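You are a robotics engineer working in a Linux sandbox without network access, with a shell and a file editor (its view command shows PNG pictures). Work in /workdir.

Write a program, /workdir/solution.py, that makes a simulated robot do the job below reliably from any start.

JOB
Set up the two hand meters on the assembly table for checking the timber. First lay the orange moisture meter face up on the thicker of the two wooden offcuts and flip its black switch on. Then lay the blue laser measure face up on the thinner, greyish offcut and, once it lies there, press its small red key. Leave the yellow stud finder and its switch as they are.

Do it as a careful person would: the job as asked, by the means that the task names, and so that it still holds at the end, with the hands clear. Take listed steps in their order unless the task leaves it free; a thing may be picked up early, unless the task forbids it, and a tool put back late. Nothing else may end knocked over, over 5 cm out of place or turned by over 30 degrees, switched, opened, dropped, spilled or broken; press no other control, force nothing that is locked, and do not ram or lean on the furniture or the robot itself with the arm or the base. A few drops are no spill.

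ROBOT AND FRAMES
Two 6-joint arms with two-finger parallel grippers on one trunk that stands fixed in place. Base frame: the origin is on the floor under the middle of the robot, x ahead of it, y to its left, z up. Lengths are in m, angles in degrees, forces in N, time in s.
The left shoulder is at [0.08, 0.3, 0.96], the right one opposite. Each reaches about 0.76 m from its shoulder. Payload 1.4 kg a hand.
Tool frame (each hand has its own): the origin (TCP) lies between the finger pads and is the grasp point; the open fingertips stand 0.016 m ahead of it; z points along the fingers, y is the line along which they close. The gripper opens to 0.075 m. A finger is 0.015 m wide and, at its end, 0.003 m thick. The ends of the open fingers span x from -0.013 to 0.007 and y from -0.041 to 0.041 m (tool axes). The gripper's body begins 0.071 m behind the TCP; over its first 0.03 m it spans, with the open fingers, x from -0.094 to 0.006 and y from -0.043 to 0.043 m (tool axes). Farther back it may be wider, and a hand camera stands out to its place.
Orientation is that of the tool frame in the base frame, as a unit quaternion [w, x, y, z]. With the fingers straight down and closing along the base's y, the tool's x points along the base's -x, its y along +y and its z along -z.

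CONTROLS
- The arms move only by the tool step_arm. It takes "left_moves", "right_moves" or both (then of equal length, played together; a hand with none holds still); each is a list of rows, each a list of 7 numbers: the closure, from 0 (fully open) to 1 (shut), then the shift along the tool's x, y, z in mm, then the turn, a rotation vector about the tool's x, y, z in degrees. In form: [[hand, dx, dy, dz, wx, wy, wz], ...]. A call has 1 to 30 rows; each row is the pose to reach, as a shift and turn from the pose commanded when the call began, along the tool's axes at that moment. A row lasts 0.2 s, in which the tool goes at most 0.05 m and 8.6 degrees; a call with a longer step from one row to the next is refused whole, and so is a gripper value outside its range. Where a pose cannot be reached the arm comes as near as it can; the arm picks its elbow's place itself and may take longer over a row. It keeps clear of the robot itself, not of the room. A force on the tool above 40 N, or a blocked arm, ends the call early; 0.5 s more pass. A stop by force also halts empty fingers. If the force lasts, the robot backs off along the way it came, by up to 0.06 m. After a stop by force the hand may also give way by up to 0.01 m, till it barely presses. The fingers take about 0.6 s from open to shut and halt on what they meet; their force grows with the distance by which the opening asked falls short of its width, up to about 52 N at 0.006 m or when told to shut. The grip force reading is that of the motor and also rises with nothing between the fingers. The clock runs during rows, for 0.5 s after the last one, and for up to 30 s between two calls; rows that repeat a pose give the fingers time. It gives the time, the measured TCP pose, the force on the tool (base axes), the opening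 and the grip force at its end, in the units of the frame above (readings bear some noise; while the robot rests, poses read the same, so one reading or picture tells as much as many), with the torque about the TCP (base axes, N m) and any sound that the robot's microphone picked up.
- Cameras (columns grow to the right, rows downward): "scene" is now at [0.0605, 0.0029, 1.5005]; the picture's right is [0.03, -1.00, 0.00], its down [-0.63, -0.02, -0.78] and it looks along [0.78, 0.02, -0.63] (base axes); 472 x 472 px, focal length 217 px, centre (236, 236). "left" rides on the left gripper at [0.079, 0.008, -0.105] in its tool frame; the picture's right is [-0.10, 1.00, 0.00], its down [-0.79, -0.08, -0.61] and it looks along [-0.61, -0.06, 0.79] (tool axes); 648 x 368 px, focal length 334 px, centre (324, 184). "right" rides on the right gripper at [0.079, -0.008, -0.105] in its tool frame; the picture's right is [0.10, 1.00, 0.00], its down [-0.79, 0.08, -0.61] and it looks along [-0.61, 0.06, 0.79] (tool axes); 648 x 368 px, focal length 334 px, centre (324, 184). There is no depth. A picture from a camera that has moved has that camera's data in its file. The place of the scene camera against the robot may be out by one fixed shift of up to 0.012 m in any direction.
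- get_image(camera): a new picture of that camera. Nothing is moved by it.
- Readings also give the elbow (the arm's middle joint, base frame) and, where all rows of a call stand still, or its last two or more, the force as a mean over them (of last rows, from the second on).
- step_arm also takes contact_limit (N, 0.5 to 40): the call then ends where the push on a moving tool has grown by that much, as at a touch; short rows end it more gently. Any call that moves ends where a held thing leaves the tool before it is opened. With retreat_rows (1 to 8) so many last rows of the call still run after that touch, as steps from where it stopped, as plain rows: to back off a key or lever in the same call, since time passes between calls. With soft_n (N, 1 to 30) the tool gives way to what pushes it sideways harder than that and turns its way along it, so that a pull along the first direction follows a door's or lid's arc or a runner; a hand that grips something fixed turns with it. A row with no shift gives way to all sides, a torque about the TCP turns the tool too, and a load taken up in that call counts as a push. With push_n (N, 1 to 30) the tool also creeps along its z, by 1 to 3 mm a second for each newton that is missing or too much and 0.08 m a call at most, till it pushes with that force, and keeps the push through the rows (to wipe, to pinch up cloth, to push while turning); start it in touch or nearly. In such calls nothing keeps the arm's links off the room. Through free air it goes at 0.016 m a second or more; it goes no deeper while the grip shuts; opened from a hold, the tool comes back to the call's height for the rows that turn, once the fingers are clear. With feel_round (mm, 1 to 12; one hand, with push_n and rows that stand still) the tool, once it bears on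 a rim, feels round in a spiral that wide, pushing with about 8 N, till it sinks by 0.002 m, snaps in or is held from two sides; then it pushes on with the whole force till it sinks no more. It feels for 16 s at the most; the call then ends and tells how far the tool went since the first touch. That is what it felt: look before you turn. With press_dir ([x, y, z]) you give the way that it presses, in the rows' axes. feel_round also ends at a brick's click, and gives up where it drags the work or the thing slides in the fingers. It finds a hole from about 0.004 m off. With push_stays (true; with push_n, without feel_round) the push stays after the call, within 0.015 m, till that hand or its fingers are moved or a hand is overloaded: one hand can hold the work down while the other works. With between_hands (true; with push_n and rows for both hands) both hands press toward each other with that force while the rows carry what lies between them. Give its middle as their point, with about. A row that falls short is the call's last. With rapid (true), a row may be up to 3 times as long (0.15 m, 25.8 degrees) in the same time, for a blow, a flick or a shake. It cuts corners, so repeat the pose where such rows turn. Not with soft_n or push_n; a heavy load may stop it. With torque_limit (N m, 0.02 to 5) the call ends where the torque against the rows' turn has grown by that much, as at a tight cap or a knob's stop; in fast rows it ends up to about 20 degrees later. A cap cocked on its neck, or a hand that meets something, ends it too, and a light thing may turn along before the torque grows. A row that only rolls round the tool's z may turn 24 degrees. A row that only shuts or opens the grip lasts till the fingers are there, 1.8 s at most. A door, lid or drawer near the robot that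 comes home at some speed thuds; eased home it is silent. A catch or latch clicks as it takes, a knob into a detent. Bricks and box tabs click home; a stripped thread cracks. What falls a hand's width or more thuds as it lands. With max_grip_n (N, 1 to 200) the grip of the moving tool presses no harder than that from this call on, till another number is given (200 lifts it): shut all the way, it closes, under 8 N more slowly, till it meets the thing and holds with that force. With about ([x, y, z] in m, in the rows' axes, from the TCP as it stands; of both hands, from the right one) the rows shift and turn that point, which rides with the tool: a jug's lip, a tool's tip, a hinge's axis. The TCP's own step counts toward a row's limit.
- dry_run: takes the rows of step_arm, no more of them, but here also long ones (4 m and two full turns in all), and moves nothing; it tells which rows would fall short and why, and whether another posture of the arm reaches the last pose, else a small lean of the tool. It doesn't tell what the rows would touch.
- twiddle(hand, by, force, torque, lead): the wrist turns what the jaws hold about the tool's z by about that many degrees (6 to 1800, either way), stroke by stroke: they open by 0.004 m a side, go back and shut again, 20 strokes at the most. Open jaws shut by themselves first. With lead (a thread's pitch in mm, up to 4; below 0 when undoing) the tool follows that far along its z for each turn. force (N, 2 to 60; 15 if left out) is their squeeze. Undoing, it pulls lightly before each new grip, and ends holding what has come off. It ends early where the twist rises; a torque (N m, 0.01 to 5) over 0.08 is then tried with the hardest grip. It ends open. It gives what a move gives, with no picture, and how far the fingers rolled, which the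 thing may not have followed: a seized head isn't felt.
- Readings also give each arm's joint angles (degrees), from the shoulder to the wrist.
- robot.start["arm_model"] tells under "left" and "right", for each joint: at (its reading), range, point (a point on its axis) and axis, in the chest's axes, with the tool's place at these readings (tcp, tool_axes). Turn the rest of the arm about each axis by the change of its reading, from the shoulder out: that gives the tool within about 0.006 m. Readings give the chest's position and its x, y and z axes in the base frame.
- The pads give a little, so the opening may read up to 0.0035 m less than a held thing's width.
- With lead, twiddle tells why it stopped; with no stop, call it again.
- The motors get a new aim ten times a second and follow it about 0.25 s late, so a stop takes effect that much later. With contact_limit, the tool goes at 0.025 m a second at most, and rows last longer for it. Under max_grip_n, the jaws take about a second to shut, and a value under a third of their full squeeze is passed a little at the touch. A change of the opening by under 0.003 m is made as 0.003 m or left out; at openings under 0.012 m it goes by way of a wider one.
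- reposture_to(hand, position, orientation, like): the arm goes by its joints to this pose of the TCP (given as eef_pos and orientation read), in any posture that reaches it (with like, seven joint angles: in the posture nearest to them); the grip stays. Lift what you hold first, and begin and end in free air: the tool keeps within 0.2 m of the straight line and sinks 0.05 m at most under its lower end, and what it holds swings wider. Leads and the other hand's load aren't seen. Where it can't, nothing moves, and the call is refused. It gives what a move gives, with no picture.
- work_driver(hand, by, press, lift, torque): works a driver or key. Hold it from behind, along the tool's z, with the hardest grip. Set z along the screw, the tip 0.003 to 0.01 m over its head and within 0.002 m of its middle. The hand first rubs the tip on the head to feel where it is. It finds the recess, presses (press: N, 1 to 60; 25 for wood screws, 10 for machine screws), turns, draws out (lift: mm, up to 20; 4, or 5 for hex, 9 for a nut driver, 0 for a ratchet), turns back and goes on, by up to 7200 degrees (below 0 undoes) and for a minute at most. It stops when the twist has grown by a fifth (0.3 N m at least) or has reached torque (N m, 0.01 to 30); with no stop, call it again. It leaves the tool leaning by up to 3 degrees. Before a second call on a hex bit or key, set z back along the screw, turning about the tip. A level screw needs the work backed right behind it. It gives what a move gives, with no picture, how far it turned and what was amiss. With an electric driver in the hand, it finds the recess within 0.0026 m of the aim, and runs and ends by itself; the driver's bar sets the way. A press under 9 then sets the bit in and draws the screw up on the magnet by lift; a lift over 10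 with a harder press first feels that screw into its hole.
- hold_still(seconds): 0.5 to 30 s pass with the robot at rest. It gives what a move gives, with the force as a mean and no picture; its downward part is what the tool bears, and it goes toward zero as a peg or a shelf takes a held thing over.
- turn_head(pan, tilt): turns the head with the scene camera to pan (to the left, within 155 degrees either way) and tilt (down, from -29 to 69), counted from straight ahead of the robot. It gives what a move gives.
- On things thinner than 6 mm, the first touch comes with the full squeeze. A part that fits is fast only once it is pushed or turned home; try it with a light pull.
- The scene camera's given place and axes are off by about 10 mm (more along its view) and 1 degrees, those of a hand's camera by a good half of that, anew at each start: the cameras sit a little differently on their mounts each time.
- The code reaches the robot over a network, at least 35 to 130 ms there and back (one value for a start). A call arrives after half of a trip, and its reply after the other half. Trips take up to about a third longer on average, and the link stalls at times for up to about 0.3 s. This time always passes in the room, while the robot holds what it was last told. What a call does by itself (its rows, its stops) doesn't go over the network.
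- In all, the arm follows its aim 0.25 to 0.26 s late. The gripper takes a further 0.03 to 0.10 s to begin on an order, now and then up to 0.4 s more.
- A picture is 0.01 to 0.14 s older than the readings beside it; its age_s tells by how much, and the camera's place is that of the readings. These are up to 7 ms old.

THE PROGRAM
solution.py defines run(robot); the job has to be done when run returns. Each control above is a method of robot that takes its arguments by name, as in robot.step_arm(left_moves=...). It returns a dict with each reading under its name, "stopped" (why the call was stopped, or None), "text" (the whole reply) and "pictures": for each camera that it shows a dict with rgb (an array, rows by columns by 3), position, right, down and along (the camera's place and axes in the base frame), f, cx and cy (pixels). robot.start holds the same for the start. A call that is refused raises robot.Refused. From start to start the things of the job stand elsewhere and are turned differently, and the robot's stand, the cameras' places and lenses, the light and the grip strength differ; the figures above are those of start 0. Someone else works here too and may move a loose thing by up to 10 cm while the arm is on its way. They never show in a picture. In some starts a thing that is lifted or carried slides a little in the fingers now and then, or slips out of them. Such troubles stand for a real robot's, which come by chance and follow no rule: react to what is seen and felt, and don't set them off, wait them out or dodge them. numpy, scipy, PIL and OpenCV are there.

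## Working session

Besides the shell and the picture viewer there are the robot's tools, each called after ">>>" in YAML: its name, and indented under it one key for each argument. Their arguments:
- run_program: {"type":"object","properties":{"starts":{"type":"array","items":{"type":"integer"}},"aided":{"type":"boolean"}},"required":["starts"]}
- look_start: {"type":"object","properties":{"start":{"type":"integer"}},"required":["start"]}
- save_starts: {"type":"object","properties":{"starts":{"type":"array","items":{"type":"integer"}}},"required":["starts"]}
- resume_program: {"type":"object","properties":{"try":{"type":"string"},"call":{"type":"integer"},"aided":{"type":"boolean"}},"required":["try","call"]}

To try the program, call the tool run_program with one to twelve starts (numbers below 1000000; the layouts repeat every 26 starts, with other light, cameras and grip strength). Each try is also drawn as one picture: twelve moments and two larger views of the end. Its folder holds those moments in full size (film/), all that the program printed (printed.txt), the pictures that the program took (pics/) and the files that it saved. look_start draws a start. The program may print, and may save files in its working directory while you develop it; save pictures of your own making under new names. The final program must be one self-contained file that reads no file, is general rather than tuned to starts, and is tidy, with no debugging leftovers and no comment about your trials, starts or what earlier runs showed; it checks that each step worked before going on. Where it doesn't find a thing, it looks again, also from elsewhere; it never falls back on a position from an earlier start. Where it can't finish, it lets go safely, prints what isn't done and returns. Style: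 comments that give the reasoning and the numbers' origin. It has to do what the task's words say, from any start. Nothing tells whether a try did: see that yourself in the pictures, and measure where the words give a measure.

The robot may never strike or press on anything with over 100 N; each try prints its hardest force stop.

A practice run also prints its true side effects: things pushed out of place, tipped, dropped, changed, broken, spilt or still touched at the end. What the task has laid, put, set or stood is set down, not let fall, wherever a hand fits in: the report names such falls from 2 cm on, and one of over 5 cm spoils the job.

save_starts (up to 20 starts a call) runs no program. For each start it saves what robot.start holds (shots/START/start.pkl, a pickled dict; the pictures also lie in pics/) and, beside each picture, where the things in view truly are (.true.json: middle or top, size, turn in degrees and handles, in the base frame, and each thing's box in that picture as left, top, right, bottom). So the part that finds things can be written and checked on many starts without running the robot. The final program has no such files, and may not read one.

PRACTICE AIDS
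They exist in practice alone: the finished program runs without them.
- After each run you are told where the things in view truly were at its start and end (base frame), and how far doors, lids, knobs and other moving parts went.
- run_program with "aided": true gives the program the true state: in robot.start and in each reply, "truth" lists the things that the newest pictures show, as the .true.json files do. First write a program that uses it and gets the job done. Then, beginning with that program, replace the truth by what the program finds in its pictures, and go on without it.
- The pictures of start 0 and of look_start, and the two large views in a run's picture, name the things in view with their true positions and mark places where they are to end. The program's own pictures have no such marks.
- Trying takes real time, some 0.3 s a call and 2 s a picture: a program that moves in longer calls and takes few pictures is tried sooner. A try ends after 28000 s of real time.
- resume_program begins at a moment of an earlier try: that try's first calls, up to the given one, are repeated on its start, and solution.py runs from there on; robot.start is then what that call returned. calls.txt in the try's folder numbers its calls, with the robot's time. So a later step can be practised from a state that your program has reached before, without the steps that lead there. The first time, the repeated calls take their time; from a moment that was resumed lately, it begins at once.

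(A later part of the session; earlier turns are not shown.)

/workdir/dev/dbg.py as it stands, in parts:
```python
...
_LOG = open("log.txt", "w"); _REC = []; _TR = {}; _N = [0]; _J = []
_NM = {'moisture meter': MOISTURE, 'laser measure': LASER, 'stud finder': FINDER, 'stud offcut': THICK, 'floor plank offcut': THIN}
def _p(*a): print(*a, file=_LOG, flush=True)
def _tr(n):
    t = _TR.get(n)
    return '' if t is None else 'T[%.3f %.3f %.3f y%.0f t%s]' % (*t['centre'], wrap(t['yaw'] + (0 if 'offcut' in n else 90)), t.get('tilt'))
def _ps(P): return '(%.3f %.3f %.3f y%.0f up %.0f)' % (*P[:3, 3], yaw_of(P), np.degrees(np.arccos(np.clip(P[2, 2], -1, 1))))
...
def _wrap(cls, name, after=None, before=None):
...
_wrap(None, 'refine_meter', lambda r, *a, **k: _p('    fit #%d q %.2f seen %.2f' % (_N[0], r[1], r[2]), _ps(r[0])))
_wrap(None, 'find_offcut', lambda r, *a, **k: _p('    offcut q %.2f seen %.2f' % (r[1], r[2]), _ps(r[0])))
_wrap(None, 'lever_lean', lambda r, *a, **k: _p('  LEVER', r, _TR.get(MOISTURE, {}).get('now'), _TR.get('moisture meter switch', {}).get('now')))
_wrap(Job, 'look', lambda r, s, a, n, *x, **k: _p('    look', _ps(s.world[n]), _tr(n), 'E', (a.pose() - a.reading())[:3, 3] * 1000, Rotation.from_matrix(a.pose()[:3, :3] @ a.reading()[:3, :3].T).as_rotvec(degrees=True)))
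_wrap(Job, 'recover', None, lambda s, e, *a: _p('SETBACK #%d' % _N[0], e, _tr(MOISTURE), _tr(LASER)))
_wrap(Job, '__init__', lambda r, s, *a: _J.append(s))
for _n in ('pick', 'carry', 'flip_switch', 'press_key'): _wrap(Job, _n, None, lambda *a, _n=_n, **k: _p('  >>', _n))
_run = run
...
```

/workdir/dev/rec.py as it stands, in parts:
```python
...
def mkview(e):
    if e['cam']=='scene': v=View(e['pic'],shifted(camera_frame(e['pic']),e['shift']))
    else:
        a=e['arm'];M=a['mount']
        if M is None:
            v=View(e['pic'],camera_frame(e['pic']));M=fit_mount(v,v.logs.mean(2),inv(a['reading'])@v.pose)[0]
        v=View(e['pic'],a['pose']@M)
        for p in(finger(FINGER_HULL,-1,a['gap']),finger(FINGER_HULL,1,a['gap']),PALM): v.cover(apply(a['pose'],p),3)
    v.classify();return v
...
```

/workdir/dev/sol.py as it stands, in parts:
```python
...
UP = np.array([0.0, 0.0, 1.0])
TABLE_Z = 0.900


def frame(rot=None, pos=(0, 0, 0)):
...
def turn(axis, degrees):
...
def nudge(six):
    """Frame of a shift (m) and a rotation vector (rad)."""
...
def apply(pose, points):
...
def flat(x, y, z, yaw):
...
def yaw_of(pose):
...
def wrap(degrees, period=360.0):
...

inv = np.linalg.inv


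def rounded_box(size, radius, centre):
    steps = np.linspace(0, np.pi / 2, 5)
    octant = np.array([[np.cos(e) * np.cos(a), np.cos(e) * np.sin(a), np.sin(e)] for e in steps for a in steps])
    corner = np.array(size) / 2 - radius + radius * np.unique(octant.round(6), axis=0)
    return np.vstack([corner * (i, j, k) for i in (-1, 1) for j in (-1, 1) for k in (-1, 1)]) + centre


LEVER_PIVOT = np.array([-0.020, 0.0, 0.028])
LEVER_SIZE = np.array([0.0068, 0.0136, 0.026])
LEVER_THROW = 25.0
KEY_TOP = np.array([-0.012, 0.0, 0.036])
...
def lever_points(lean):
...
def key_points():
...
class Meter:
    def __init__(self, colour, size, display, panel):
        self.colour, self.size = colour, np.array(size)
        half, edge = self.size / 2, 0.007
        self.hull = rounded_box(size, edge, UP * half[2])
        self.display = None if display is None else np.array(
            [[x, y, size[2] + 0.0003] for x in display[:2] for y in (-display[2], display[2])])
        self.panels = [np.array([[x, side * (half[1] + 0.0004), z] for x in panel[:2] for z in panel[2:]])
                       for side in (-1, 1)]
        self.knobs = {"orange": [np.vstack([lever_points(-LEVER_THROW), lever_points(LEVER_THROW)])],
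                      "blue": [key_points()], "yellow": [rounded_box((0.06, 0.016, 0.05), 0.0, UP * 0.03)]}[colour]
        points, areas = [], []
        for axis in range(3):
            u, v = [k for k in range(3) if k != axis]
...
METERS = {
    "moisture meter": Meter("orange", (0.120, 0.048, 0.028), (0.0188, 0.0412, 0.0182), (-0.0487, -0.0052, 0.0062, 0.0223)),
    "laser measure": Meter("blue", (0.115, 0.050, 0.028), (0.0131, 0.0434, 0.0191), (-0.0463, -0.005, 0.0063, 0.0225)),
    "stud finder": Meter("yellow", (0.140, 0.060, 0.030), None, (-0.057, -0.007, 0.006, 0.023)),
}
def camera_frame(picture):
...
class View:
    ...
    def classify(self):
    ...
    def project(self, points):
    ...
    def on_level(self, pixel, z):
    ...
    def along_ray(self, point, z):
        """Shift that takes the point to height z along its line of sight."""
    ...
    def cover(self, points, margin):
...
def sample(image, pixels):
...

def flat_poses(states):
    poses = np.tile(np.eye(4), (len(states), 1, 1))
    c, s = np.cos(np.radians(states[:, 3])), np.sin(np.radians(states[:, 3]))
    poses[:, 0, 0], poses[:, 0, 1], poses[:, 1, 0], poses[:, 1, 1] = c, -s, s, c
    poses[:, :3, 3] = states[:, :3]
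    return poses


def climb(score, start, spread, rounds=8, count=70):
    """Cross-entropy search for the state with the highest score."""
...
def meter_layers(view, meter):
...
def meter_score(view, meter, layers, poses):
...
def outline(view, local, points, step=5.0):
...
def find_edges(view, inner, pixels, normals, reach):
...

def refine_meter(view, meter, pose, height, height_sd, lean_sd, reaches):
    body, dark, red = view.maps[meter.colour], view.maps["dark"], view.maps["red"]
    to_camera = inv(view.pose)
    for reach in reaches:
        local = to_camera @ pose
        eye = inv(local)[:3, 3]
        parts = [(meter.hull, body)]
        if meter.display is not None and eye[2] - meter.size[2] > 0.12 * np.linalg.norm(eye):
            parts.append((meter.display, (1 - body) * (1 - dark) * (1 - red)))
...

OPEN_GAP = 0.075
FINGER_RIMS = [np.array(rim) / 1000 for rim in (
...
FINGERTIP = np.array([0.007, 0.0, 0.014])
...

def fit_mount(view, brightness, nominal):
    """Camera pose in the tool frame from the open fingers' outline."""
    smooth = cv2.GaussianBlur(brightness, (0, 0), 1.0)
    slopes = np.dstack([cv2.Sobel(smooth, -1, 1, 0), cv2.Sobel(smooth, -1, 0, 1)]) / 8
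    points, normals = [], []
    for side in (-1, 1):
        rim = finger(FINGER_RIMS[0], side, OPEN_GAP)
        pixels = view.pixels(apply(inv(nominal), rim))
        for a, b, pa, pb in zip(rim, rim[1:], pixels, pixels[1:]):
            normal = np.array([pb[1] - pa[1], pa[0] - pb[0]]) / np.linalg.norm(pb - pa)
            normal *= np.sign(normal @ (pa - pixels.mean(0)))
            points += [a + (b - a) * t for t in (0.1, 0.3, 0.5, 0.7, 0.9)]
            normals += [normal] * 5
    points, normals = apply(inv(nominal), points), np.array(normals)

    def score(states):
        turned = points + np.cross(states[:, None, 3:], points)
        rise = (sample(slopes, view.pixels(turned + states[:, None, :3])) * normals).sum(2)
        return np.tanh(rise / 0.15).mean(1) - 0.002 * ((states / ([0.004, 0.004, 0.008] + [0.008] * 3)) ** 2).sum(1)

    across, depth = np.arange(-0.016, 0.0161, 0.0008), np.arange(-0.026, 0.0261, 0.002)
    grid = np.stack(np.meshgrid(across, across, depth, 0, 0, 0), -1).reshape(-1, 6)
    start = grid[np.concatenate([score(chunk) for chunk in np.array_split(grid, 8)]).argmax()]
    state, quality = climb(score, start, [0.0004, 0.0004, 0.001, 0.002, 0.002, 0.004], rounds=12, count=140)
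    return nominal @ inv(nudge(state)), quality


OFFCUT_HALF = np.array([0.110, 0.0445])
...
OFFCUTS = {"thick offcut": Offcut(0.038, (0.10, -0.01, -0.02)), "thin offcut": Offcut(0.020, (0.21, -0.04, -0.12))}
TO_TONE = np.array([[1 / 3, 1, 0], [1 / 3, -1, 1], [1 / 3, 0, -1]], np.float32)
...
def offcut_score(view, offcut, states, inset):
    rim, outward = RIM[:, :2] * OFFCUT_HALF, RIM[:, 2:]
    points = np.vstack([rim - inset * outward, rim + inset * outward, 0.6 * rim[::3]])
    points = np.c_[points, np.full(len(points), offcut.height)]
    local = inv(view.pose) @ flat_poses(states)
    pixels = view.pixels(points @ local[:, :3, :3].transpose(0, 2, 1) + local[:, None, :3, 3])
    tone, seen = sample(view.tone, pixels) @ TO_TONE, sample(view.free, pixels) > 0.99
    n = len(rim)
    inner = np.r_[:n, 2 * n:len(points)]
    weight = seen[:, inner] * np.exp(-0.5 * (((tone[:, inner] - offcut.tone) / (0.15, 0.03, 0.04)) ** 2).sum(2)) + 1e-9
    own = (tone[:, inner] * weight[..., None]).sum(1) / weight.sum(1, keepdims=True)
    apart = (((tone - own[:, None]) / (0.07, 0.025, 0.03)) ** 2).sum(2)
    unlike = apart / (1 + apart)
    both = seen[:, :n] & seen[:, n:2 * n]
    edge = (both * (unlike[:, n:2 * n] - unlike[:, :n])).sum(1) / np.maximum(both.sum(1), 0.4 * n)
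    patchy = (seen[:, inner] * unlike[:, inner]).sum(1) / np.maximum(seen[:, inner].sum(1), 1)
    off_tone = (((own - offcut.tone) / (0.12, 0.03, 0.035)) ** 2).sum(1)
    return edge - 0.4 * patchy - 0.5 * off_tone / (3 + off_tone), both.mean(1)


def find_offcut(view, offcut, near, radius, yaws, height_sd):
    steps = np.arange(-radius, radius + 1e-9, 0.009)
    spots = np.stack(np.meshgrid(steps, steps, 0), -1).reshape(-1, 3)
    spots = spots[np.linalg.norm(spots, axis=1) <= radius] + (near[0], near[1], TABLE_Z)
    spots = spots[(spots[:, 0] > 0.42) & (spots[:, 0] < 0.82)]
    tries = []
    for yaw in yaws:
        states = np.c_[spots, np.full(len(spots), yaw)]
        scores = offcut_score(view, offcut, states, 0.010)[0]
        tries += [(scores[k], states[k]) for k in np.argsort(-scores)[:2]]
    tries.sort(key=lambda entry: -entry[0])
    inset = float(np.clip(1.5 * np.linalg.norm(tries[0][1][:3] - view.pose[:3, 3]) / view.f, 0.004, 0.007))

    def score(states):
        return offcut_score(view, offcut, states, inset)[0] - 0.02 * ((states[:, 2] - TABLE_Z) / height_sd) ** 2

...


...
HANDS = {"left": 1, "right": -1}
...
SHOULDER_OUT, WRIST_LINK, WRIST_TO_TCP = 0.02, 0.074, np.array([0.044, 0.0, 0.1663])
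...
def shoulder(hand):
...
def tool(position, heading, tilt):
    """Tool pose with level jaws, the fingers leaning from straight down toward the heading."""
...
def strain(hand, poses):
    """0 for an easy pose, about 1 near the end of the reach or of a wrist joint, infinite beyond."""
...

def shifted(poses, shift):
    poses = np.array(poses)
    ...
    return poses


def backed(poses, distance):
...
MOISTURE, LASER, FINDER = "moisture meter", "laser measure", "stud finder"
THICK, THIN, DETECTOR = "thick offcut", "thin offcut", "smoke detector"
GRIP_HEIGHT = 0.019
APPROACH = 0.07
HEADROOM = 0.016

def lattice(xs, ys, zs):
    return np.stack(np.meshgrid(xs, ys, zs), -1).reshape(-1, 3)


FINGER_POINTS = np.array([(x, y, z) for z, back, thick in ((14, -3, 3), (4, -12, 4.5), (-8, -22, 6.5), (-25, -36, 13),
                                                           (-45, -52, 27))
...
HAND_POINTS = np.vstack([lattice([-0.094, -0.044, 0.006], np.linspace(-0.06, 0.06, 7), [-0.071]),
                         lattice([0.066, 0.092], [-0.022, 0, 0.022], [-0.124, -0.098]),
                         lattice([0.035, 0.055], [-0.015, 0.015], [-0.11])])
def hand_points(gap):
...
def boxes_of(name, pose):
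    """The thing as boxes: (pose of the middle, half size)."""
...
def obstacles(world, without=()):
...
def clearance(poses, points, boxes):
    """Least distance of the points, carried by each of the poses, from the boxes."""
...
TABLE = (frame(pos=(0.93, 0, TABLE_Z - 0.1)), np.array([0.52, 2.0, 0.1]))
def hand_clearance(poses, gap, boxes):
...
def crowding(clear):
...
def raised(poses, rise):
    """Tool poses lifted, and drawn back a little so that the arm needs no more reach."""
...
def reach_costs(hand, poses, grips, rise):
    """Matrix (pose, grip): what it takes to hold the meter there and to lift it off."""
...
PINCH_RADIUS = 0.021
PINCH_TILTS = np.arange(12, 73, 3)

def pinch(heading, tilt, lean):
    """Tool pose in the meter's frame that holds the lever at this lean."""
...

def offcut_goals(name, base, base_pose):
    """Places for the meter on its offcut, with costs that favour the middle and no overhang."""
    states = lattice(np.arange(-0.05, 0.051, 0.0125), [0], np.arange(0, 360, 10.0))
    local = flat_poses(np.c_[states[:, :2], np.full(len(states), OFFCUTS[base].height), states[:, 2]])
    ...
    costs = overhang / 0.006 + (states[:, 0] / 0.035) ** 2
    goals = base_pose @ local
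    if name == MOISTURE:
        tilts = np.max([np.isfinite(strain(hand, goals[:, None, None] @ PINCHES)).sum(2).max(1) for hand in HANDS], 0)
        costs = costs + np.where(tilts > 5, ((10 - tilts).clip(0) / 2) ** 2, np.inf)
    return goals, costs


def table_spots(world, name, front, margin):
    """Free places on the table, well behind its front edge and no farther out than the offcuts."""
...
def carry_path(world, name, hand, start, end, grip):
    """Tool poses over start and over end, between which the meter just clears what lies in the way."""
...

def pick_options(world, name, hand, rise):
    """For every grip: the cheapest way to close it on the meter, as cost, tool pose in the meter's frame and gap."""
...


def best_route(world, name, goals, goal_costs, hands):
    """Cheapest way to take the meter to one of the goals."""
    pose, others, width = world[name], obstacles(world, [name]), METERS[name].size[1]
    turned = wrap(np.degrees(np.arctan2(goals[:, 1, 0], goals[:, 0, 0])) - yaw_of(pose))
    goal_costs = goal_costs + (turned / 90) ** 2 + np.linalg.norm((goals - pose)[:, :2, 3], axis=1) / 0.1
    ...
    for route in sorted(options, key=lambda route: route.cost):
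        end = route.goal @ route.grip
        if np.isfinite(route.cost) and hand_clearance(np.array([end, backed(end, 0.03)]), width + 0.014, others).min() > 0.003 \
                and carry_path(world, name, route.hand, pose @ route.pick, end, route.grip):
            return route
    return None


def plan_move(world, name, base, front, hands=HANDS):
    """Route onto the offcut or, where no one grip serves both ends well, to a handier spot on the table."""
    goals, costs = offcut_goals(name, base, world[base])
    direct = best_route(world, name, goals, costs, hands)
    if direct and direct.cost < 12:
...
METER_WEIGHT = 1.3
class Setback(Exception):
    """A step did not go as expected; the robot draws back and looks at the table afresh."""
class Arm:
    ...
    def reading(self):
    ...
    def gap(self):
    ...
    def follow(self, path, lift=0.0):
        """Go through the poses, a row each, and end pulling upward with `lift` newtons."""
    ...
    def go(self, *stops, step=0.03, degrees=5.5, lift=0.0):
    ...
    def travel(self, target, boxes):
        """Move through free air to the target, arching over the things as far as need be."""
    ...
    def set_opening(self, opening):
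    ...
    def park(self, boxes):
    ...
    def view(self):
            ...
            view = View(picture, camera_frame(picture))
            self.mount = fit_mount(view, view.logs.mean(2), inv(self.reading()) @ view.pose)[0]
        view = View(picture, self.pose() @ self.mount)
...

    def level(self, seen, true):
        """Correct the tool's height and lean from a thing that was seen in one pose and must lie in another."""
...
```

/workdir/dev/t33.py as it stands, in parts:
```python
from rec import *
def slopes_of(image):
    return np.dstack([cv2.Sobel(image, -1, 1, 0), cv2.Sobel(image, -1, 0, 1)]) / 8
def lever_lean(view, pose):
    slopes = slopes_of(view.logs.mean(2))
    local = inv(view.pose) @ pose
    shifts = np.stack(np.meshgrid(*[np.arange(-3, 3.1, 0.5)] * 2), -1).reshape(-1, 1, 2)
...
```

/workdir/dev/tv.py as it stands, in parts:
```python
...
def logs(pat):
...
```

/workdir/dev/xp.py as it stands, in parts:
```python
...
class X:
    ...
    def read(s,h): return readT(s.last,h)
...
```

```bash
cd /workdir/dev; mkdir -p old; cp p1.py p2.py p3.py p4.py old/; python3 - <<'E'
s=open('p1.py').read()
a=s.index('def refine_meter(');b=s.index('OPEN_GAP = 0.075')
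s=s[:a]+'''def refine_meter(view, meter, pose, height_sd, lean_sd):
    """Fit all six freedoms to the edges of body, display, panels and key, searching ever nearer to the outline.

    Returns the pose, the share of the visible outline that agrees with it, and the share that is visible.
    """
    body, dark, red = view.maps[meter.colour], view.maps["dark"], view.maps["red"]
    to_camera, height, upright = inv(view.pose), apply(pose, meter.middle)[2], pose[2, :3]
    for reach in (16, 12, 8, 5, 3, 3):
        local = to_camera @ pose
        eye = inv(local)[:3, 3]
        parts = [(meter.hull, body)]
        if eye[2] - meter.size[2] > 0.12 * np.linalg.norm(eye):
            parts.append((meter.display, (1 - body) * (1 - dark) * (1 - red)))
        parts += [(panel, dark) for panel in meter.panels
                  if eye[1] * np.sign(panel[0, 1]) - meter.size[1] / 2 > 0.2 * np.linalg.norm(eye)]
        if meter.colour == "blue" and eye[2] > meter.size[2]:
            parts.append((key_points(), red))
        pieces = []
        for index, (points, inner) in enumerate(parts):
            points, normals = outline(view, local, points)
            if len(points):
                found, good, seen = find_edges(view, inner, view.pixels(apply(local, points)), normals,
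                                               reach if index == 0 else min(reach, 8))
                pieces.append((points, normals, found, good, seen))
        if not pieces:
            return pose, 0.0, 0.0
        points, normals, found, good, seen = (np.concatenate(column) for column in zip(*pieces))

        def misses(six):
            return ((view.pixels(apply(local @ nudge(six), points)) - found) * normals).sum(1)

        def cost(six):
            miss = misses(six)[good] / max(reach / 4, 0.8)
            moved = pose @ nudge(six)
            return np.r_[0.5 * np.sign(miss) * np.sqrt(np.log1p(miss ** 2)),
                         (apply(moved, meter.middle)[2] - height) / height_sd,
                         moved[:2, :3] @ upright / np.radians(lean_sd), six[:3] / 0.03, six[3:] / 0.3]

        six = least_squares(cost, np.zeros(6), x_scale=[0.001] * 3 + [0.01] * 3, method="lm", max_nfev=150).x
        pose = pose @ nudge(six)
    agree = good & (np.abs(misses(six)) < 1.5)
    return pose, agree.sum() / max(seen.sum(), 1), seen.mean()


def find_meter(view, meter, height, height_sd, near, spread, attitude=np.eye(4)):
    """Pose of the meter, resting in this attitude at about this height within `spread` of `near`, or None."""
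    layers = meter_layers(view, meter)
    mask = cv2.morphologyEx(((view.maps[meter.colour] > 0.5) & (view.free > 0)).astype(np.uint8),
                            cv2.MORPH_CLOSE, np.ones((3, 3), np.uint8))
    _, _, stats, middles = cv2.connectedComponentsWithStats(mask)
    seeds = []
    for area, middle in zip(stats[1:, 4], middles[1:]):
        spot = view.on_level(middle, height + 0.6 * meter.size[2])
        span = view.f * meter.size[1] / np.linalg.norm(spot - view.pose[:3, 3])
        if area > 0.25 * span ** 2 and (np.abs(spot[:2] - near[:2]) < spread).all():
            seeds.append((area, spot))
    seeds = sorted(seeds, key=lambda seed: -seed[0])[:3]
    if not seeds:
        return None

    def score(states):
        return meter_score(view, meter, layers, flat_poses(states) @ attitude) / seeds[0][0] \\
            - 0.01 * ((states[:, 2] - height) / height_sd) ** 2

    shifts = (-0.024, -0.012, 0, 0.012, 0.024)
    tries = []
    for yaw in range(0, 360, 20):
        states = np.array([[spot[0] + dx, spot[1] + dy, height, yaw]
                           for _, spot in seeds for dx in shifts for dy in shifts])
        scores = score(states)
        tries.append((scores.max(), states[scores.argmax()]))
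    tries.sort(key=lambda entry: -entry[0])
    starts = [tries[0][1], next(s for _, s in tries if abs(wrap(s[3] - tries[0][1][3], 180)) > 30)]
    state, _ = max((climb(score, start + [0, 0, 0, half], [0.008, 0.008, height_sd / 2, 8], rounds=10)
                    for start in starts for half in (0, 180)), key=lambda entry: entry[1])
    return flat(*state) @ attitude


def lever_lean(view, pose):
    """Lean of the moisture meter's lever whose outline best follows the picture's dark-to-light edges.

    Only a view from 20 degrees or more off the meter's axis tells it; end-on the outline hardly changes.
    """
    slopes, local = slopes_of(view.logs.mean(2)), inv(view.pose) @ pose
    shifts = lattice(*[np.arange(-3, 3.1, 0.5)] * 2, [0])[:, None, :2]
    leans, scores = np.arange(-LEVER_THROW, LEVER_THROW + 1), []
    for lean in leans:
        points, normals = outline(view, local, lever_points(lean), 1.5)
        rise = (sample(slopes, view.pixels(apply(local, points)) + shifts) * normals).sum(2)
        scores.append((np.tanh(rise / 0.2).mean(1) - 0.004 * (shifts[:, 0] ** 2).sum(1)).max())
    return leans[np.argmax(scores)]


def digit_contrast(view, meter, pose):
    """How much darker than their surroundings the thin marks on the display are (log brightness)."""
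    low, high = meter.display[0] + 0.003, meter.display[-1] - 0.003
    grid = np.stack(np.meshgrid(np.arange(low[0], high[0], 0.0005), np.arange(low[1], high[1], 0.0005), meter.size[2]), -1)
    shade = sample(view.logs.mean(2), view.project(apply(pose, grid[:, :, 0])))
    return np.percentile(cv2.morphologyEx(shade, cv2.MORPH_BLACKHAT, np.ones((9, 9), np.uint8)), 90)


'''+s[b:]
s=s.replace('''        half, edge = self.size / 2, 0.007
''','''        half, edge = self.size / 2, 0.007
        self.middle = UP * half[2]
''')
s=s.replace('''inv = np.linalg.inv
''','''inv = np.linalg.inv


def lattice(xs, ys, zs):
    return np.stack(np.meshgrid(xs, ys, zs), -1).reshape(-1, 3)
''')
s=s.replace('''def flat_poses(states):''','''def slopes_of(image):
    return np.dstack([cv2.Sobel(image, -1, 1, 0), cv2.Sobel(image, -1, 0, 1)]) / 8


def flat_poses(states):''')
s=s.replace('''    smooth = cv2.GaussianBlur(brightness, (0, 0), 1.0)
    slopes = np.dstack([cv2.Sobel(smooth, -1, 1, 0), cv2.Sobel(smooth, -1, 0, 1)]) / 8
''','''    slopes = slopes_of(cv2.GaussianBlur(view.logs.mean(2), (0, 0), 1.0))
''').replace('def fit_mount(view, brightness, nominal):','def fit_mount(view, nominal):').replace("    state, quality = climb(score, start, [0.0004","    state, _ = climb(score, start, [0.0004").replace("return nominal @ inv(nudge(state)), quality","return nominal @ inv(nudge(state))")
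s=s.replace("return edge - 0.4 * patchy - 0.5 * off_tone / (3 + off_tone), both.mean(1)","return edge - 0.4 * patchy - 0.5 * off_tone / (3 + off_tone)")
a=s.index('def find_offcut(')
s=s[:a]+'''def find_offcut(view, offcut):
    """Pose of the offcut anywhere in the work area, and how well it fits."""
    spots = lattice(*[np.arange(c - s, c + s, 0.009) for c, s in zip(WORK_MIDDLE, WORK_SPREAD - 0.05)], [TABLE_Z])
    tries = []
    for yaw in range(0, 180, 6):
        states = np.c_[spots, np.full(len(spots), yaw)]
        scores = offcut_score(view, offcut, states, 0.010)
        tries += [(scores[k], states[k]) for k in np.argsort(-scores)[:2]]
    tries.sort(key=lambda entry: -entry[0])

    def score(states):
        return offcut_score(view, offcut, states, 0.005) - 0.02 * ((states[:, 2] - TABLE_Z) / 0.008) ** 2

    state, quality = max((climb(score, start, [0.005, 0.005, 0.004, 2.5]) for _, start in tries[:5]),
                         key=lambda entry: entry[1])
    return shifted(flat(*state), view.along_ray(state[:3], TABLE_Z)), quality


CELL = 0.003


def portrait(view, offcut, pose, border=3):
    """Fine detail of the picture, resampled on the plane of the offcut's top, and where it is valid."""
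    xs, ys = (CELL * np.arange(-n, n + 1) for n in np.round(OFFCUT_HALF / CELL) + border)
    pixels = view.project(apply(pose, np.stack(np.meshgrid(xs, ys, offcut.height), -1)[:, :, 0]))
    seen = (sample(view.free, pixels) > 0.99).astype(np.float32)
    tone = sample(view.tone, pixels) @ TO_TONE / np.float32([0.06, 0.03, 0.03]) * seen[..., None]
    around = cv2.GaussianBlur(tone, (0, 0), 3) / (cv2.GaussianBlur(seen, (0, 0), 3)[..., None] + 1e-4)
    return np.tanh(tone - around) * seen[..., None], seen


def follow_offcut(views, offcut, pose, detail, known):
    """Where the offcut's portrait matches best, up to 0.12 m from this pose, and how well."""
    reach, common, own, found = 40, 0, 0, 0
    for view in views:
        area, seen = portrait(view, offcut, pose, 3 + reach)
        common += cv2.matchTemplate(area, detail, cv2.TM_CCORR)
        own += cv2.matchTemplate(seen, (detail ** 2).sum(2), cv2.TM_CCORR)
        found += cv2.matchTemplate((area ** 2).sum(2), known, cv2.TM_CCORR)
    match = common / (np.sqrt((own * found).clip(0)) + 0.1 * (detail ** 2).sum() + 1e-6)
    match[reach, reach] += 0.12
    row, column = np.unravel_index(match.argmax(), match.shape)
    return pose @ frame(pos=(CELL * (column - reach), CELL * (row - reach), 0)), match.max()


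def rim_strength(view, offcut, states):
    """For each pose of the offcut: how clearly the weaker of its two long edges shows."""
    local = inv(view.pose) @ flat_poses(states)
    weakest = np.inf
    for side in (-1, 1):
        edge = np.linspace((-1, side, 1), (1, side, 1), 56) * (*OFFCUT_HALF, offcut.height)
        points = edge @ local[:, :3, :3].transpose(0, 2, 1) + local[:, None, :3, 3]
        pixels = view.pixels(points)
        way = np.gradient(pixels, axis=1)
        length = np.linalg.norm(way, axis=2, keepdims=True) + 1e-9
        across = 2.5 * way[..., ::-1] * (1, -1) / length
        seen = np.minimum(sample(view.free, pixels + across), sample(view.free, pixels - across)) > 0.99
        weight = length * (seen & (points[..., 2] > 0.02))[..., None]
        step = (sample(view.tone, pixels + across) - sample(view.tone, pixels - across)) @ TO_TONE / (0.05, 0.02, 0.02)
        step /= np.sqrt(1 + (step ** 2).sum(2, keepdims=True))
        weakest = np.minimum(weakest, np.linalg.norm((weight * step).sum(1), axis=1) / (weight.sum((1, 2)) + 25))
    return weakest


def check_offcut(view, offcut, pose):
    offsets = lattice(np.arange(-0.024, 0.0241, 0.0012), np.arange(-0.006, 0.0061, 0.002), np.arange(-6, 6.1))
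    states = np.c_[pose[:3, 3] + offsets[:, :1] * pose[:3, 1] + offsets[:, 1:2] * UP, yaw_of(pose) + offsets[:, 2]]
    strengths = rim_strength(view, offcut, states)
    return offsets[strengths.argmax(), 0] * pose[:3, 1], strengths.max()


def find_detector(view, near):
    """Pose of the white smoke detector if it lies within 0.25 m of this point, else None."""
    brightness, warm, yellow = np.moveaxis(view.tone @ TO_TONE, 2, 0)
    white = (expit((-warm - yellow - 0.17) / 0.03) * expit((brightness + 0.1) / 0.05) * view.free).astype(np.float32)
    disc = lattice(*[np.linspace(-0.06, 0.06, 9)] * 2, [0.03])
    disc = disc[np.hypot(disc[:, 0], disc[:, 1]) < 0.062]
    spots = lattice(np.arange(-0.15, 0.151, 0.01), np.arange(-0.25, 0.251, 0.01), [0]) + (near[0], near[1], TABLE_Z)
    shares = sample(white, view.project(spots[:, None] + disc)).mean(1)
    return frame(pos=spots[shares.argmax()]) if shares.max() > 0.5 else None
'''
s=s.replace('''TABLE_Z = 0.900
''','''TABLE_Z = 0.900
WORK_MIDDLE, WORK_SPREAD = np.array([0.62, 0.05]), np.array([0.25, 0.5])
''')
# shifted/backed are needed by the vision part too
p2=open('p2.py').read()
a=p2.index('def shifted(');tail=p2[a:];p2=p2[:a].rstrip()+'\n'
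s=s.replace('def rounded_box(',tail+'\n\ndef rounded_box(')
open('p1.py','w').write(s);open('p2.py','w').write(p2)
p3=open('p3.py').read()
p3=p3.replace('''def lattice(xs, ys, zs):
    return np.stack(np.meshgrid(xs, ys, zs), -1).reshape(-1, 3)


''','')
p3=p3.replace('PINCH_TILTS = np.arange(12, 73, 3)','PINCH_TILTS = np.arange(12, 64, 3)').replace("np.where(tilts > 5, ((10 - tilts).clip(0) / 2) ** 2, np.inf)","np.where(tilts > 3, ((8 - tilts).clip(0) / 1.5) ** 2, np.inf)")
p3=p3.replace('''        end = route.goal @ route.grip
        if np.isfinite(route.cost) and hand_clearance(np.array([end, backed(end, 0.03)]), width + 0.014, others).min() > 0.003 \\
                and carry_path(world, name, route.hand, pose @ route.pick, end, route.grip):
            return route
    return None
''','''        if np.isfinite(route.cost) and can_deliver(world, name, route.hand, pose @ route.pick, route.goal, route.grip):
            return route
    return None


def best_goal(world, name, hand, start, grip, goals, costs):
    """Cheapest of the goals for a meter that is already in the hand."""
    costs = costs + reach_costs(hand, goals, grip[None], HEADROOM)[:, 0] \\
        + np.linalg.norm((goals @ grip - start)[:, :2, 3], axis=1) / 0.1
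    return next((goals[k] for k in np.argsort(costs)[:100]
                 if np.isfinite(costs[k]) and can_deliver(world, name, hand, start, goals[k], grip)), None)
''').replace("    pose, others, width = world[name], obstacles(world, [name]), METERS[name].size[1]\n","    pose = world[name]\n")
p3=p3.replace('''def pick_options(''','''def can_deliver(world, name, hand, start, goal, grip):
    end = goal @ grip
    room = hand_clearance(np.array([end, backed(end, 0.03)]), METERS[name].size[1] + 0.014, obstacles(world, [name]))
    return room.min() > 0.003 and carry_path(world, name, hand, start, end, grip) is not None


def pick_options(''')
p3=p3.replace('def plan_move(world, name, base, front, hands=HANDS):','def plan_move(world, name, front, hands):').replace('''    goals, costs = offcut_goals(name, base, world[base])
    direct''','''    base = BASES[name]
    goals, costs = offcut_goals(world, name)
    direct''').replace('def offcut_goals(name, base, base_pose):','def offcut_goals(world, name):').replace('''    states = lattice(np.arange(-0.05, 0.051, 0.0125)''','''    base = BASES[name]
    states = lattice(np.arange(-0.05, 0.051, 0.0125)''').replace('goals = base_pose @ local','goals = world[base] @ local')
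p3=p3.replace('GRIP_HEIGHT = 0.019','BASES = {MOISTURE: THICK, LASER: THIN}\nGRIP_HEIGHT = 0.019')
p3+='''

def pinch_range(world, hand, heading):
    """Tool tilts at which the hand can hold the lever, at either end of its throw."""
    poses = world[MOISTURE] @ np.array([[pinch(heading, tilt, lean) for tilt in PINCH_TILTS]
                                        for lean in (-LEVER_THROW, LEVER_THROW)])
    boxes = obstacles(world, [MOISTURE]) + boxes_of(MOISTURE, world[MOISTURE])[:1] + [TABLE]
    return PINCH_TILTS[(np.isfinite(strain(hand, poses)) & (clearance(poses, HAND_POINTS, boxes) > 0.008)).all(0)]


def plan_switch(world, hands):
    """The hand and its heading in the meter's frame that allow the longest strokes, or None."""
    count, hand, heading = max((len(pinch_range(world, hand, heading)), hand, heading)
                               for hand in hands for heading in (0, 180))
    return (hand, heading) if count > 2 else None


def bearing(hand, point):
    return np.degrees(np.arctan2(*(point - shoulder(hand))[1::-1]))


def plan_key(world, hands):
    """The hand and its pose in the laser measure's frame that put the shut fingertips on the key, or None."""
    key, options = apply(world[LASER], KEY_TOP), []
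    for hand in hands:
        for aside, tilt, _ in lattice(np.arange(-30, 31, 15), np.arange(22, 62, 4), [0]):
            pose = tool(key, bearing(hand, key) + aside, tilt) @ frame(pos=-FINGERTIP)
            clear = clearance(shifted(pose, -0.005 * UP), HAND_POINTS, obstacles(world) + [TABLE])
            cost = strain(hand, pose) + strain(hand, backed(pose, 0.05)) + crowding(clear - 0.005) \\
                + ((tilt - 25) / 15) ** 2 + (aside / 30) ** 2
            options.append((cost, hand, inv(world[LASER]) @ pose))
    cost, hand, local = min(options, key=lambda option: option[0])
    return (hand, local) if np.isfinite(cost) else None


def look_pose(world, name, hand):
    """Tool pose that shows the whole meter, from as steep as the arm allows and not end-on."""
    middle = apply(world[name], METERS[name].middle)
    aside, tilts, _ = lattice(np.arange(-45, 46, 5), np.arange(18, 64, 3), [0]).T
    headings = bearing(hand, middle) + aside
    poses = np.array([tool(middle, heading, tilt) for heading, tilt in zip(headings, tilts)]) @ frame(pos=(0.035, 0, -0.15))
    end_on = (28 - np.abs(wrap(headings - yaw_of(world[name]), 180))).clip(0)
    costs = strain(hand, poses).clip(max=9) + tilts / 30 + (aside / 40) ** 2 + end_on / 8 \\
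        + crowding(hand_clearance(poses, OPEN_GAP, obstacles(world)) - 0.015).clip(max=9)
    return poses[costs.argmin()]
'''
open('p3.py','w').write(p3)
p4=open('p4.py').read()
p4=p4.replace("fit_mount(view, view.logs.mean(2), inv(self.reading()) @ view.pose)[0]","fit_mount(view, inv(self.reading()) @ view.pose)")
a=p4.index('    def level(self')
p4=p4[:a]+'''    def silhouette(self):
        """Point clouds that enclose the hand, the forearm and the upper arm."""
        ball = rounded_box((0.12, 0.12, 0.12), 0.06, 0)
        wrist, elbow = apply(self.pose(), -WRIST_TO_TCP) + ball, self.reply[f"{self.hand}_elbow"] + ball
        hand = apply(self.pose(), hand_points(self.gap()))
        return [np.vstack(pair) for pair in ((hand, wrist), (wrist, elbow), (elbow, shoulder(self.hand) + ball))]

    def correct(self, change):
        """Take the tool to be where this change of the base frame's coordinates puts it."""
        self.error = inv(self.reading()) @ change @ self.pose()

    def withdraw(self, distance=APPROACH):
        self.go(backed(self.pose(), distance), step=0.018)

    def relax(self):
        """Take the push off, so that the arm does not spring when the fingers open."""
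        self.follow([self.pose()] * 2)


# ---------------------------------------------------------------- the job

HEIGHTS = TABLE_Z + np.array([0] + [offcut.height for offcut in OFFCUTS.values()])
HEAD_POSES = (3, 48), (-22, 48), (28, 48)
OVERRUN = 4.0


def on_top(pose, base_pose, margin):
    """Whether the middle of a meter lies over the offcut, at least the margin inside its rim."""
    return (np.abs(apply(inv(base_pose), pose[:3, 3])[:2]) < OFFCUT_HALF - margin).all()


def about(point, rot):
    return frame(rot, point - rot @ point)


class Job:
    def __init__(self, robot):
        self.robot = robot
        self.arms = {hand: Arm(robot, hand) for hand in HANDS}
        self.world, self.portraits = {}, {}
        self.scene_shift = np.zeros(3)
        self.front = self.overview = self.view = None
        self.tolerance = 0.035
        self.operated, self.key_tried = set(), False

    # ---- seeing

    def scene_view(self):
        picture = self.robot.get_image(camera="scene")["pictures"]["scene"]
        view = View(picture, shifted(camera_frame(picture), self.scene_shift))
        for arm in self.arms.values():
            for points in arm.silhouette():
                view.cover(points, 1)
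        view.classify()
        return view

    def overviews(self):
        """Pictures of the work area: from the head, turned several ways, then from each hand."""
        for pan, tilt in HEAD_POSES:
            self.robot.turn_head(pan=pan, tilt=tilt)
            yield self.scene_view()
        for hand, arm in self.arms.items():
            arm.travel(tool((0.42, 0.2 * HANDS[hand], 1.1), -25 * HANDS[hand], 15), obstacles(self.world))
            view = arm.view()
            arm.park(obstacles(self.world))
            yield view

    def spot(self, view, found):
        """Add what this picture shows to the things found so far."""
        meters = {name: find_meter(view, meter, TABLE_Z, 0.002, WORK_MIDDLE, WORK_SPREAD) for name, meter in METERS.items()}
        meters = {name: pose for name, pose in meters.items() if pose is not None}
        for name, pose in meters.items():
            view.cover(apply(pose, METERS[name].hull), 2)
        for name in (THIN, THICK):
            if name in found:
                continue
            quality = 0
            if name in self.portraits:
                pose, quality = follow_offcut([view], OFFCUTS[name], self.world[name], *self.portraits[name])
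            if quality < 0.3:
                pose, quality = find_offcut(view, OFFCUTS[name])
                if quality < 0.3 or any(on_top(pose, found[other], -0.03) for other in OFFCUTS if other in found):
                    continue
                self.portraits[name] = portrait(view, OFFCUTS[name], pose)
            found[name] = self.world[name] = pose
        for name, pose in meters.items():
            for base in OFFCUTS.keys() & found.keys():
                middle = apply(pose, 0.02 * UP)
                lifted = shifted(pose, view.along_ray(middle, middle[2] + OFFCUTS[base].height))
                if on_top(lifted, found[base], 0.0):
                    meters[name] = lifted
            found.setdefault(name, meters[name])
        detector = find_detector(view, found[THICK][:3, 3]) if THICK in found else None
        if detector is not None:
            found.setdefault(DETECTOR, detector)

    def survey(self):
        """Find everything afresh, with both arms out of the way."""
        for arm in self.arms.values():
            arm.park(obstacles(self.world))
        found = {}
        for self.overview in self.overviews():
            self.spot(self.overview, found)
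            missing = [name for name in (MOISTURE, LASER, THICK, THIN) if name not in found]
            if not missing:
                break
        else:
            raise Setback(f"the {missing[0]} is not in sight")
        self.world = found
        if self.front is None:
            self.front = min(apply(pose, lattice([-1, 1], [-1, 1], [0]) * half)[:, 0].min() for pose, half in obstacles(found))

    def look(self, arm, name, tolerance):
        """Measure the meter from the hand, and bring the hand's and the scene camera's ideas of the table together."""
        view, meter, expected = arm.view(), METERS[name], self.world[name]
        starts = [expected, find_meter(view, meter, expected[2, 3], 0.012, expected[:3, 3], 0.13)]
        fits = [refine_meter(view, meter, start, 0.012, 3) for start in starts if start is not None]
        scores = meter_score(view, meter, meter_layers(view, meter), np.array([fit[0] for fit in fits]))
        pose, quality, seen = fits[np.argmax(scores)]
        if quality < 0.4 or seen < 0.3:
            raise Setback(f"the {name} is not clearly seen")
        level = about(arm.pose()[:3, 3], turn("z", yaw_of(pose)) @ pose[:3, :3].T)
        height = HEIGHTS[np.argmin(np.abs(HEIGHTS - (level @ pose)[2, 3]) - 0.004 * (abs(HEIGHTS - expected[2, 3]) < 0.005))]
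        level[2, 3] += height - (level @ pose)[2, 3]
        arm.correct(level)
        view.pose, pose = level @ view.pose, level @ pose
        shift = (pose - expected)[:3, 3] - self.overview.along_ray(expected[:3, 3], height)
        self.view, self.world[name] = view, pose
        if np.linalg.norm(shift) > tolerance:
            raise Setback(f"the {name} has been moved")
        self.scene_shift += shift
        self.front += shift[0]
        for other in self.world.keys() - {name}:
            self.world[other] = shifted(self.world[other], shift)

    def come_up(self, arm, name):
        """Look at the whole meter from the hand."""
        arm.opening = OPEN_GAP
        arm.travel(look_pose(self.world, name, arm.hand), obstacles(self.world))
        self.look(arm, name, 0.04)

    def line_up(self, arm, name, local):
        """Bring the tool to a pose in the meter's frame, measuring the meter again from there."""
        arm.travel(self.world[name] @ local, obstacles(self.world))
        for _ in range(3):
            self.look(arm, name, 0.02)
            if np.linalg.norm((self.world[name] @ local - arm.pose())[:3, 3]) < 0.006:
                break
            arm.go(self.world[name] @ local, step=0.015)

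    # ---- moving a meter

    def pick(self, arm, name, route):
        arm.opening = route.gap
        self.line_up(arm, name, backed(route.pick, APPROACH))
        target = self.world[name] @ route.pick
        arm.go(backed(target, 0.04), target, step=0.014)
        if arm.pose()[2, 3] - target[2, 3] > 0.008:
            raise Setback("a finger came down on something")
        width = METERS[name].size[1]
        arm.set_opening(width - 0.009)
        if not -0.004 < arm.gap() - width < 0.008:
            raise Setback(f"the fingers did not get the {name}")

    def check_hold(self, arm, name):
        if arm.gap() < arm.opening + 0.003:
            raise Setback(f"the {name} slipped out")

    def hover(self, arm, name, start, end, grip):
        """Carry the meter from its place at the tool pose `start` to just over its place at `end`."""
        up, over = carry_path(self.world, name, arm.hand, start, end, grip) \\
            or [raised(pose, HEIGHTS.max() + GRIP_HEIGHT + HEADROOM - pose[2, 3]) for pose in (start, end)]
        arm.go(up, step=0.015, lift=METER_WEIGHT)
        self.check_hold(arm, name)
        arm.go(over, step=0.02, degrees=4, lift=METER_WEIGHT)
        self.check_hold(arm, name)

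    def lower(self, arm, name, end):
        """Let the meter down and press it on lightly; returns whether anything bears it there."""
        arm.go(end, step=0.005, lift=METER_WEIGHT)
        self.check_hold(arm, name)
        arm.follow([shifted(end, -0.002 * k * UP) for k in (1, 2, 3, 4)], lift=-1.5)
        return arm.pose()[2, 3] > end[2, 3] - 0.012

    def release(self, arm):
        arm.relax()
        arm.set_opening(min(arm.gap() + 0.018, OPEN_GAP))
        arm.withdraw()

    def relocate(self, arm, name, route):
        base, grip = BASES[name], route.grip
        on_base = inv(self.world[base]) @ route.goal
        self.pick(arm, name, route)
        start, goal = arm.pose(), self.world[base] @ on_base
        self.hover(arm, name, start, goal @ grip, grip)
        shift, strength = np.zeros(3), 1.0
        if goal[2, 3] > TABLE_Z + 0.01:
            view = arm.view()
            view.cover(apply(arm.pose() @ inv(grip), METERS[name].hull), 8)
            shift, strength = check_offcut(view, OFFCUTS[base], self.world[base])
        if strength < 0.45 or not self.lower(arm, name, shifted(goal @ grip, shift)):
            arm.go(raised(goal @ grip, HEADROOM), step=0.01, lift=METER_WEIGHT)
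            views = [self.scene_view()]
            self.hover(arm, name, goal @ grip, start, grip)
            views.append(self.scene_view())
            self.world[base] = follow_offcut(views, OFFCUTS[base], self.world[base], *self.portraits[base])[0]
            for goals in (offcut_goals(self.world, name), table_spots(self.world, name, self.front, 0.018)):
                goal = best_goal(self.world, name, arm.hand, start, grip, *goals)
                if goal is not None:
                    self.hover(arm, name, start, goal @ grip, grip)
                    start = goal @ grip
                    if self.lower(arm, name, start):
                        break
            else:
                raise Setback(f"there is no place for the {name}")
        self.world[name] = arm.pose() @ inv(grip)
        self.release(arm)

    # ---- working the controls

    def work_lever(self, arm, heading, lean):
        tilts = pinch_range(self.world, arm.hand, heading)
        if len(tilts) < 2:
            raise Setback("the switch is out of reach")
        low = max(tilts[0], min(24, tilts[-1] - 30))
        longest = min(tilts[-1] - low, 30)
        self.line_up(arm, MOISTURE, backed(pinch(heading, low + 3, 0), 0.05))
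        meter = self.world[MOISTURE]
        count = int(np.ceil((LEVER_THROW + OVERRUN - lean) / longest))
        for left in range(count, 0, -1):
            stroke = min((LEVER_THROW + OVERRUN - lean) / left, longest + 1)
            start = meter @ pinch(heading, low + stroke if heading == 0 else low, lean)
            arm.opening = 0.034
            if left == count:
                arm.go(backed(start, 0.035), step=0.015, degrees=4)
            arm.go(start, step=0.01, degrees=4)
            arm.set_opening(0.006)
            if abs(arm.gap() - LEVER_SIZE[1]) > 0.004:
                raise Setback("the fingers did not get the switch")
            held = inv(meter) @ arm.pose()
            angles = np.r_[0, np.linspace(0, stroke, int(stroke / 2.5) + 2)]
            arm.follow([meter @ about(LEVER_PIVOT, turn("y", angle)) @ held for angle in angles], lift=-3.0)
            lean += np.degrees(Rotation.from_matrix((inv(meter) @ arm.pose() @ inv(held))[:3, :3]).as_rotvec()[1])
            arm.relax()
            arm.set_opening(0.034)
        arm.withdraw(0.04)

    def flip_switch(self, arm, heading):
        for _ in range(2):
            lean = lever_lean(self.view, self.world[MOISTURE])
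            if lean > LEVER_THROW - 7:
                self.operated.add(MOISTURE)
                return
            self.work_lever(arm, heading, lean)
            self.come_up(arm, MOISTURE)

    def press_key(self, arm, local):
        if not (self.key_tried and digit_contrast(self.view, METERS[LASER], self.world[LASER]) > 0.06):
            self.line_up(arm, LASER, backed(local, 0.05))
            arm.opening = 0.0
            arm.go(self.world[LASER] @ shifted(local, 0.012 * UP), step=0.012)
            self.look(arm, LASER, 0.02)
            target, self.key_tried = self.world[LASER] @ local, True
            said = arm.go(shifted(target, 0.01 * UP), target, step=0.004)
            said += arm.follow([shifted(target, -0.003 * UP)] * 6, lift=-7.0)
            arm.follow([target] * 3 + [shifted(target, 0.006 * UP)])
            arm.withdraw()
            self.come_up(arm, LASER)
            if "click" not in said and digit_contrast(self.view, METERS[LASER], self.world[LASER]) < 0.06:
                raise Setback("the key did not take")
        self.operated.add(LASER)

    # ---- the order of things

    def laid(self, name):
        pose, base = self.world[name], BASES[name]
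        return abs(pose[2, 3] - TABLE_Z - OFFCUTS[base].height) < 0.008 \\
            and on_top(pose, self.world[base], 0.005 if name in self.operated else 0.02)

    def next_move(self, name, hands):
        """The hand for the meter's next move and a function that makes it, or None."""
        if not self.laid(name):
            route = plan_move(self.world, name, self.front, hands)
            return route and (route.hand, lambda arm: self.relocate(arm, name, route))
        if name == MOISTURE:
            plan = plan_switch(self.world, hands)
            return plan and (plan[0], lambda arm: self.flip_switch(arm, plan[1]))
        plan = plan_key(self.world, hands)
        return plan and (plan[0], lambda arm: self.press_key(arm, plan[1]))

    def advance(self, name):
        """Make the meter's next move, planned again once the hand that is to make it has had its own look."""
        move = self.next_move(name, HANDS)
        first = move[0] if move else "left" if self.world[name][1, 3] > 0 else "right"
        for hand in sorted(HANDS, key=lambda hand: hand != first):
            self.come_up(self.arms[hand], name)
            move = self.next_move(name, [hand])
            if move:
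                return move[1](self.arms[hand])
            self.arms[hand].park(obstacles(self.world))
        raise Setback(f"no hand can reach the {name}")

    def let_go(self):
        """Set down whatever a hand still holds, and draw the hands back."""
        for arm in self.arms.values():
            pose = arm.pose()
            if arm.gap() > arm.opening + 0.003:
                if arm.gap() > 0.02:
                    arm.go(shifted(pose, (TABLE_Z + GRIP_HEIGHT - pose[2, 3]) * UP), step=0.005)
                self.release(arm)
            elif not arm.parked and TABLE_Z < pose[2, 3] < 1.0:
                arm.withdraw()

    def undone(self):
        return [name for name in BASES if not (name in self.operated and self.laid(name))]


def run(robot):
    job = Job(robot)
    for _ in range(16):
        try:
            job.let_go()
            job.survey()
            if not job.undone():
                return
            job.advance(job.undone()[0])
        except Setback as setback:
            print(f"Trying again: {setback}.")
    for step in (job.let_go, job.survey):
        try:
            step()
        except Setback as setback:
            print(f"While stopping: {setback}.")
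    for name in job.undone():
        print(f"Not done: the {name} is not set up on the {BASES[name]}.")
'''
open('p4.py','w').write(p4)
d=open('dbg.py').read()
d=d.replace("_wrap(None, 'find_offcut', lambda r, *a, **k: _p('    offcut q %.2f seen %.2f' % (r[1], r[2]), _ps(r[0])))","""_wrap(None, 'find_offcut', lambda r, *a, **k: _p('    offcut q %.2f' % r[1], _ps(r[0])))
_wrap(None, 'follow_offcut', lambda r, v, o, P, *a, **k: _p('    follow%d q %.2f' % (len(v), r[1]), (r[0] - P)[:2, 3] * 1000))
_wrap(None, 'check_offcut', lambda r, v, o, P: _p('    CHECK #%d q %.2f' % (_N[0], r[1]), r[0][:2] * 1000, _ps(P), _tr(THICK if o.height > .03 else THIN)))
_wrap(None, 'digit_contrast', lambda r, *a: _p('  DIGITS %.2f' % r))""")
d=d.replace("_wrap(Job, 'recover', None, lambda s, e, *a: _p('SETBACK #%d' % _N[0], e, _tr(MOISTURE), _tr(LASER)))","""def _si(s, m): Exception.__init__(s, m); _p('SETBACK #%d' % _N[0], m, _tr(MOISTURE), _tr(LASER))
Setback.__init__ = _si""").replace("('pick', 'carry', 'flip_switch', 'press_key')","('pick', 'lower', 'work_lever', 'press_key')").replace("'floor plank offcut': THIN}","'floor plank offcut': THIN, 'smoke detector': DETECTOR}").replace("t['yaw'] + (0 if","(t.get('yaw') or 0) + (0 if")
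open('dbg.py','w').write(d)
r=open('rec.py').read().replace("fit_mount(v,v.logs.mean(2),inv(a['reading'])@v.pose)[0]","fit_mount(v,inv(a['reading'])@v.pose)")
open('rec.py','w').write(r)
E
python3 build.py dbg.py; cat > t38.py <<'E'
from rec import *
import json
class R: pass
for s in range(0,40):
    st=pickle.load(open('/workdir/shots/%d/start.pkl'%s,'rb'))
    pic=st['pictures']['scene'];v=View(pic,camera_frame(pic));v.classify()
    d=json.load(open(glob.glob('/workdir/shots/%d/pics/*scene*.true.json'%s)[0]))
    T={t['name']:t for t in (d if isinstance(d,list) else d.get('things',d.get('truth')))}
    P=find_detector(v,T['stud offcut']['centre'])
    print(s,None if P is None else ((P[:2,3]-T['smoke detector']['centre'][:2])*1000).round(),end='; ')
E
python3 t38.py; python3 -m pyflakes sol.py 2>/dev/null | head
```

```text
0 [ 10. -20.]; 1 [ 35. -15.]; 2 [  3. -16.]; 3 [40. -8.]; 4 [20. 10.]; 5 [-126.  -53.]; 6 [ 10. -10.]; 7 [ -7. -13.]; 8 [ 20. -10.]; 9 [-31. -85.]; 10 [-3.  0.]; 11 [-13.  11.]; 12 [  0. -98.]; 13 [-9.  8.]; 14 [ 6. -4.]; 15 [  0. -10.]; 16 [ 33. -26.]; 17 [-21.  -7.]; 18 [-10. -10.]; 19 [14. 18.]; 20 [1. 1.]; 21 [17. 29.]; 22 [10. 10.]; 23 [21.  3.]; 24 [ 10. -20.]; 25 [-4. -2.]; 26 [ 0. 10.]; 27 [ 15. -25.]; 28 [ 13. -16.]; 29 [ 0. 12.]; 30 [10. 40.]; 31 [-126.  -53.]; 32 [ 20. -10.]; 33 [-7.  7.]; 34 [20. 20.]; 35 [-41. -85.]; 36 [7. 0.]; 37 [ 7. 11.]; 38 [-60. -98.]; 39 [-9. 18.]; 
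```

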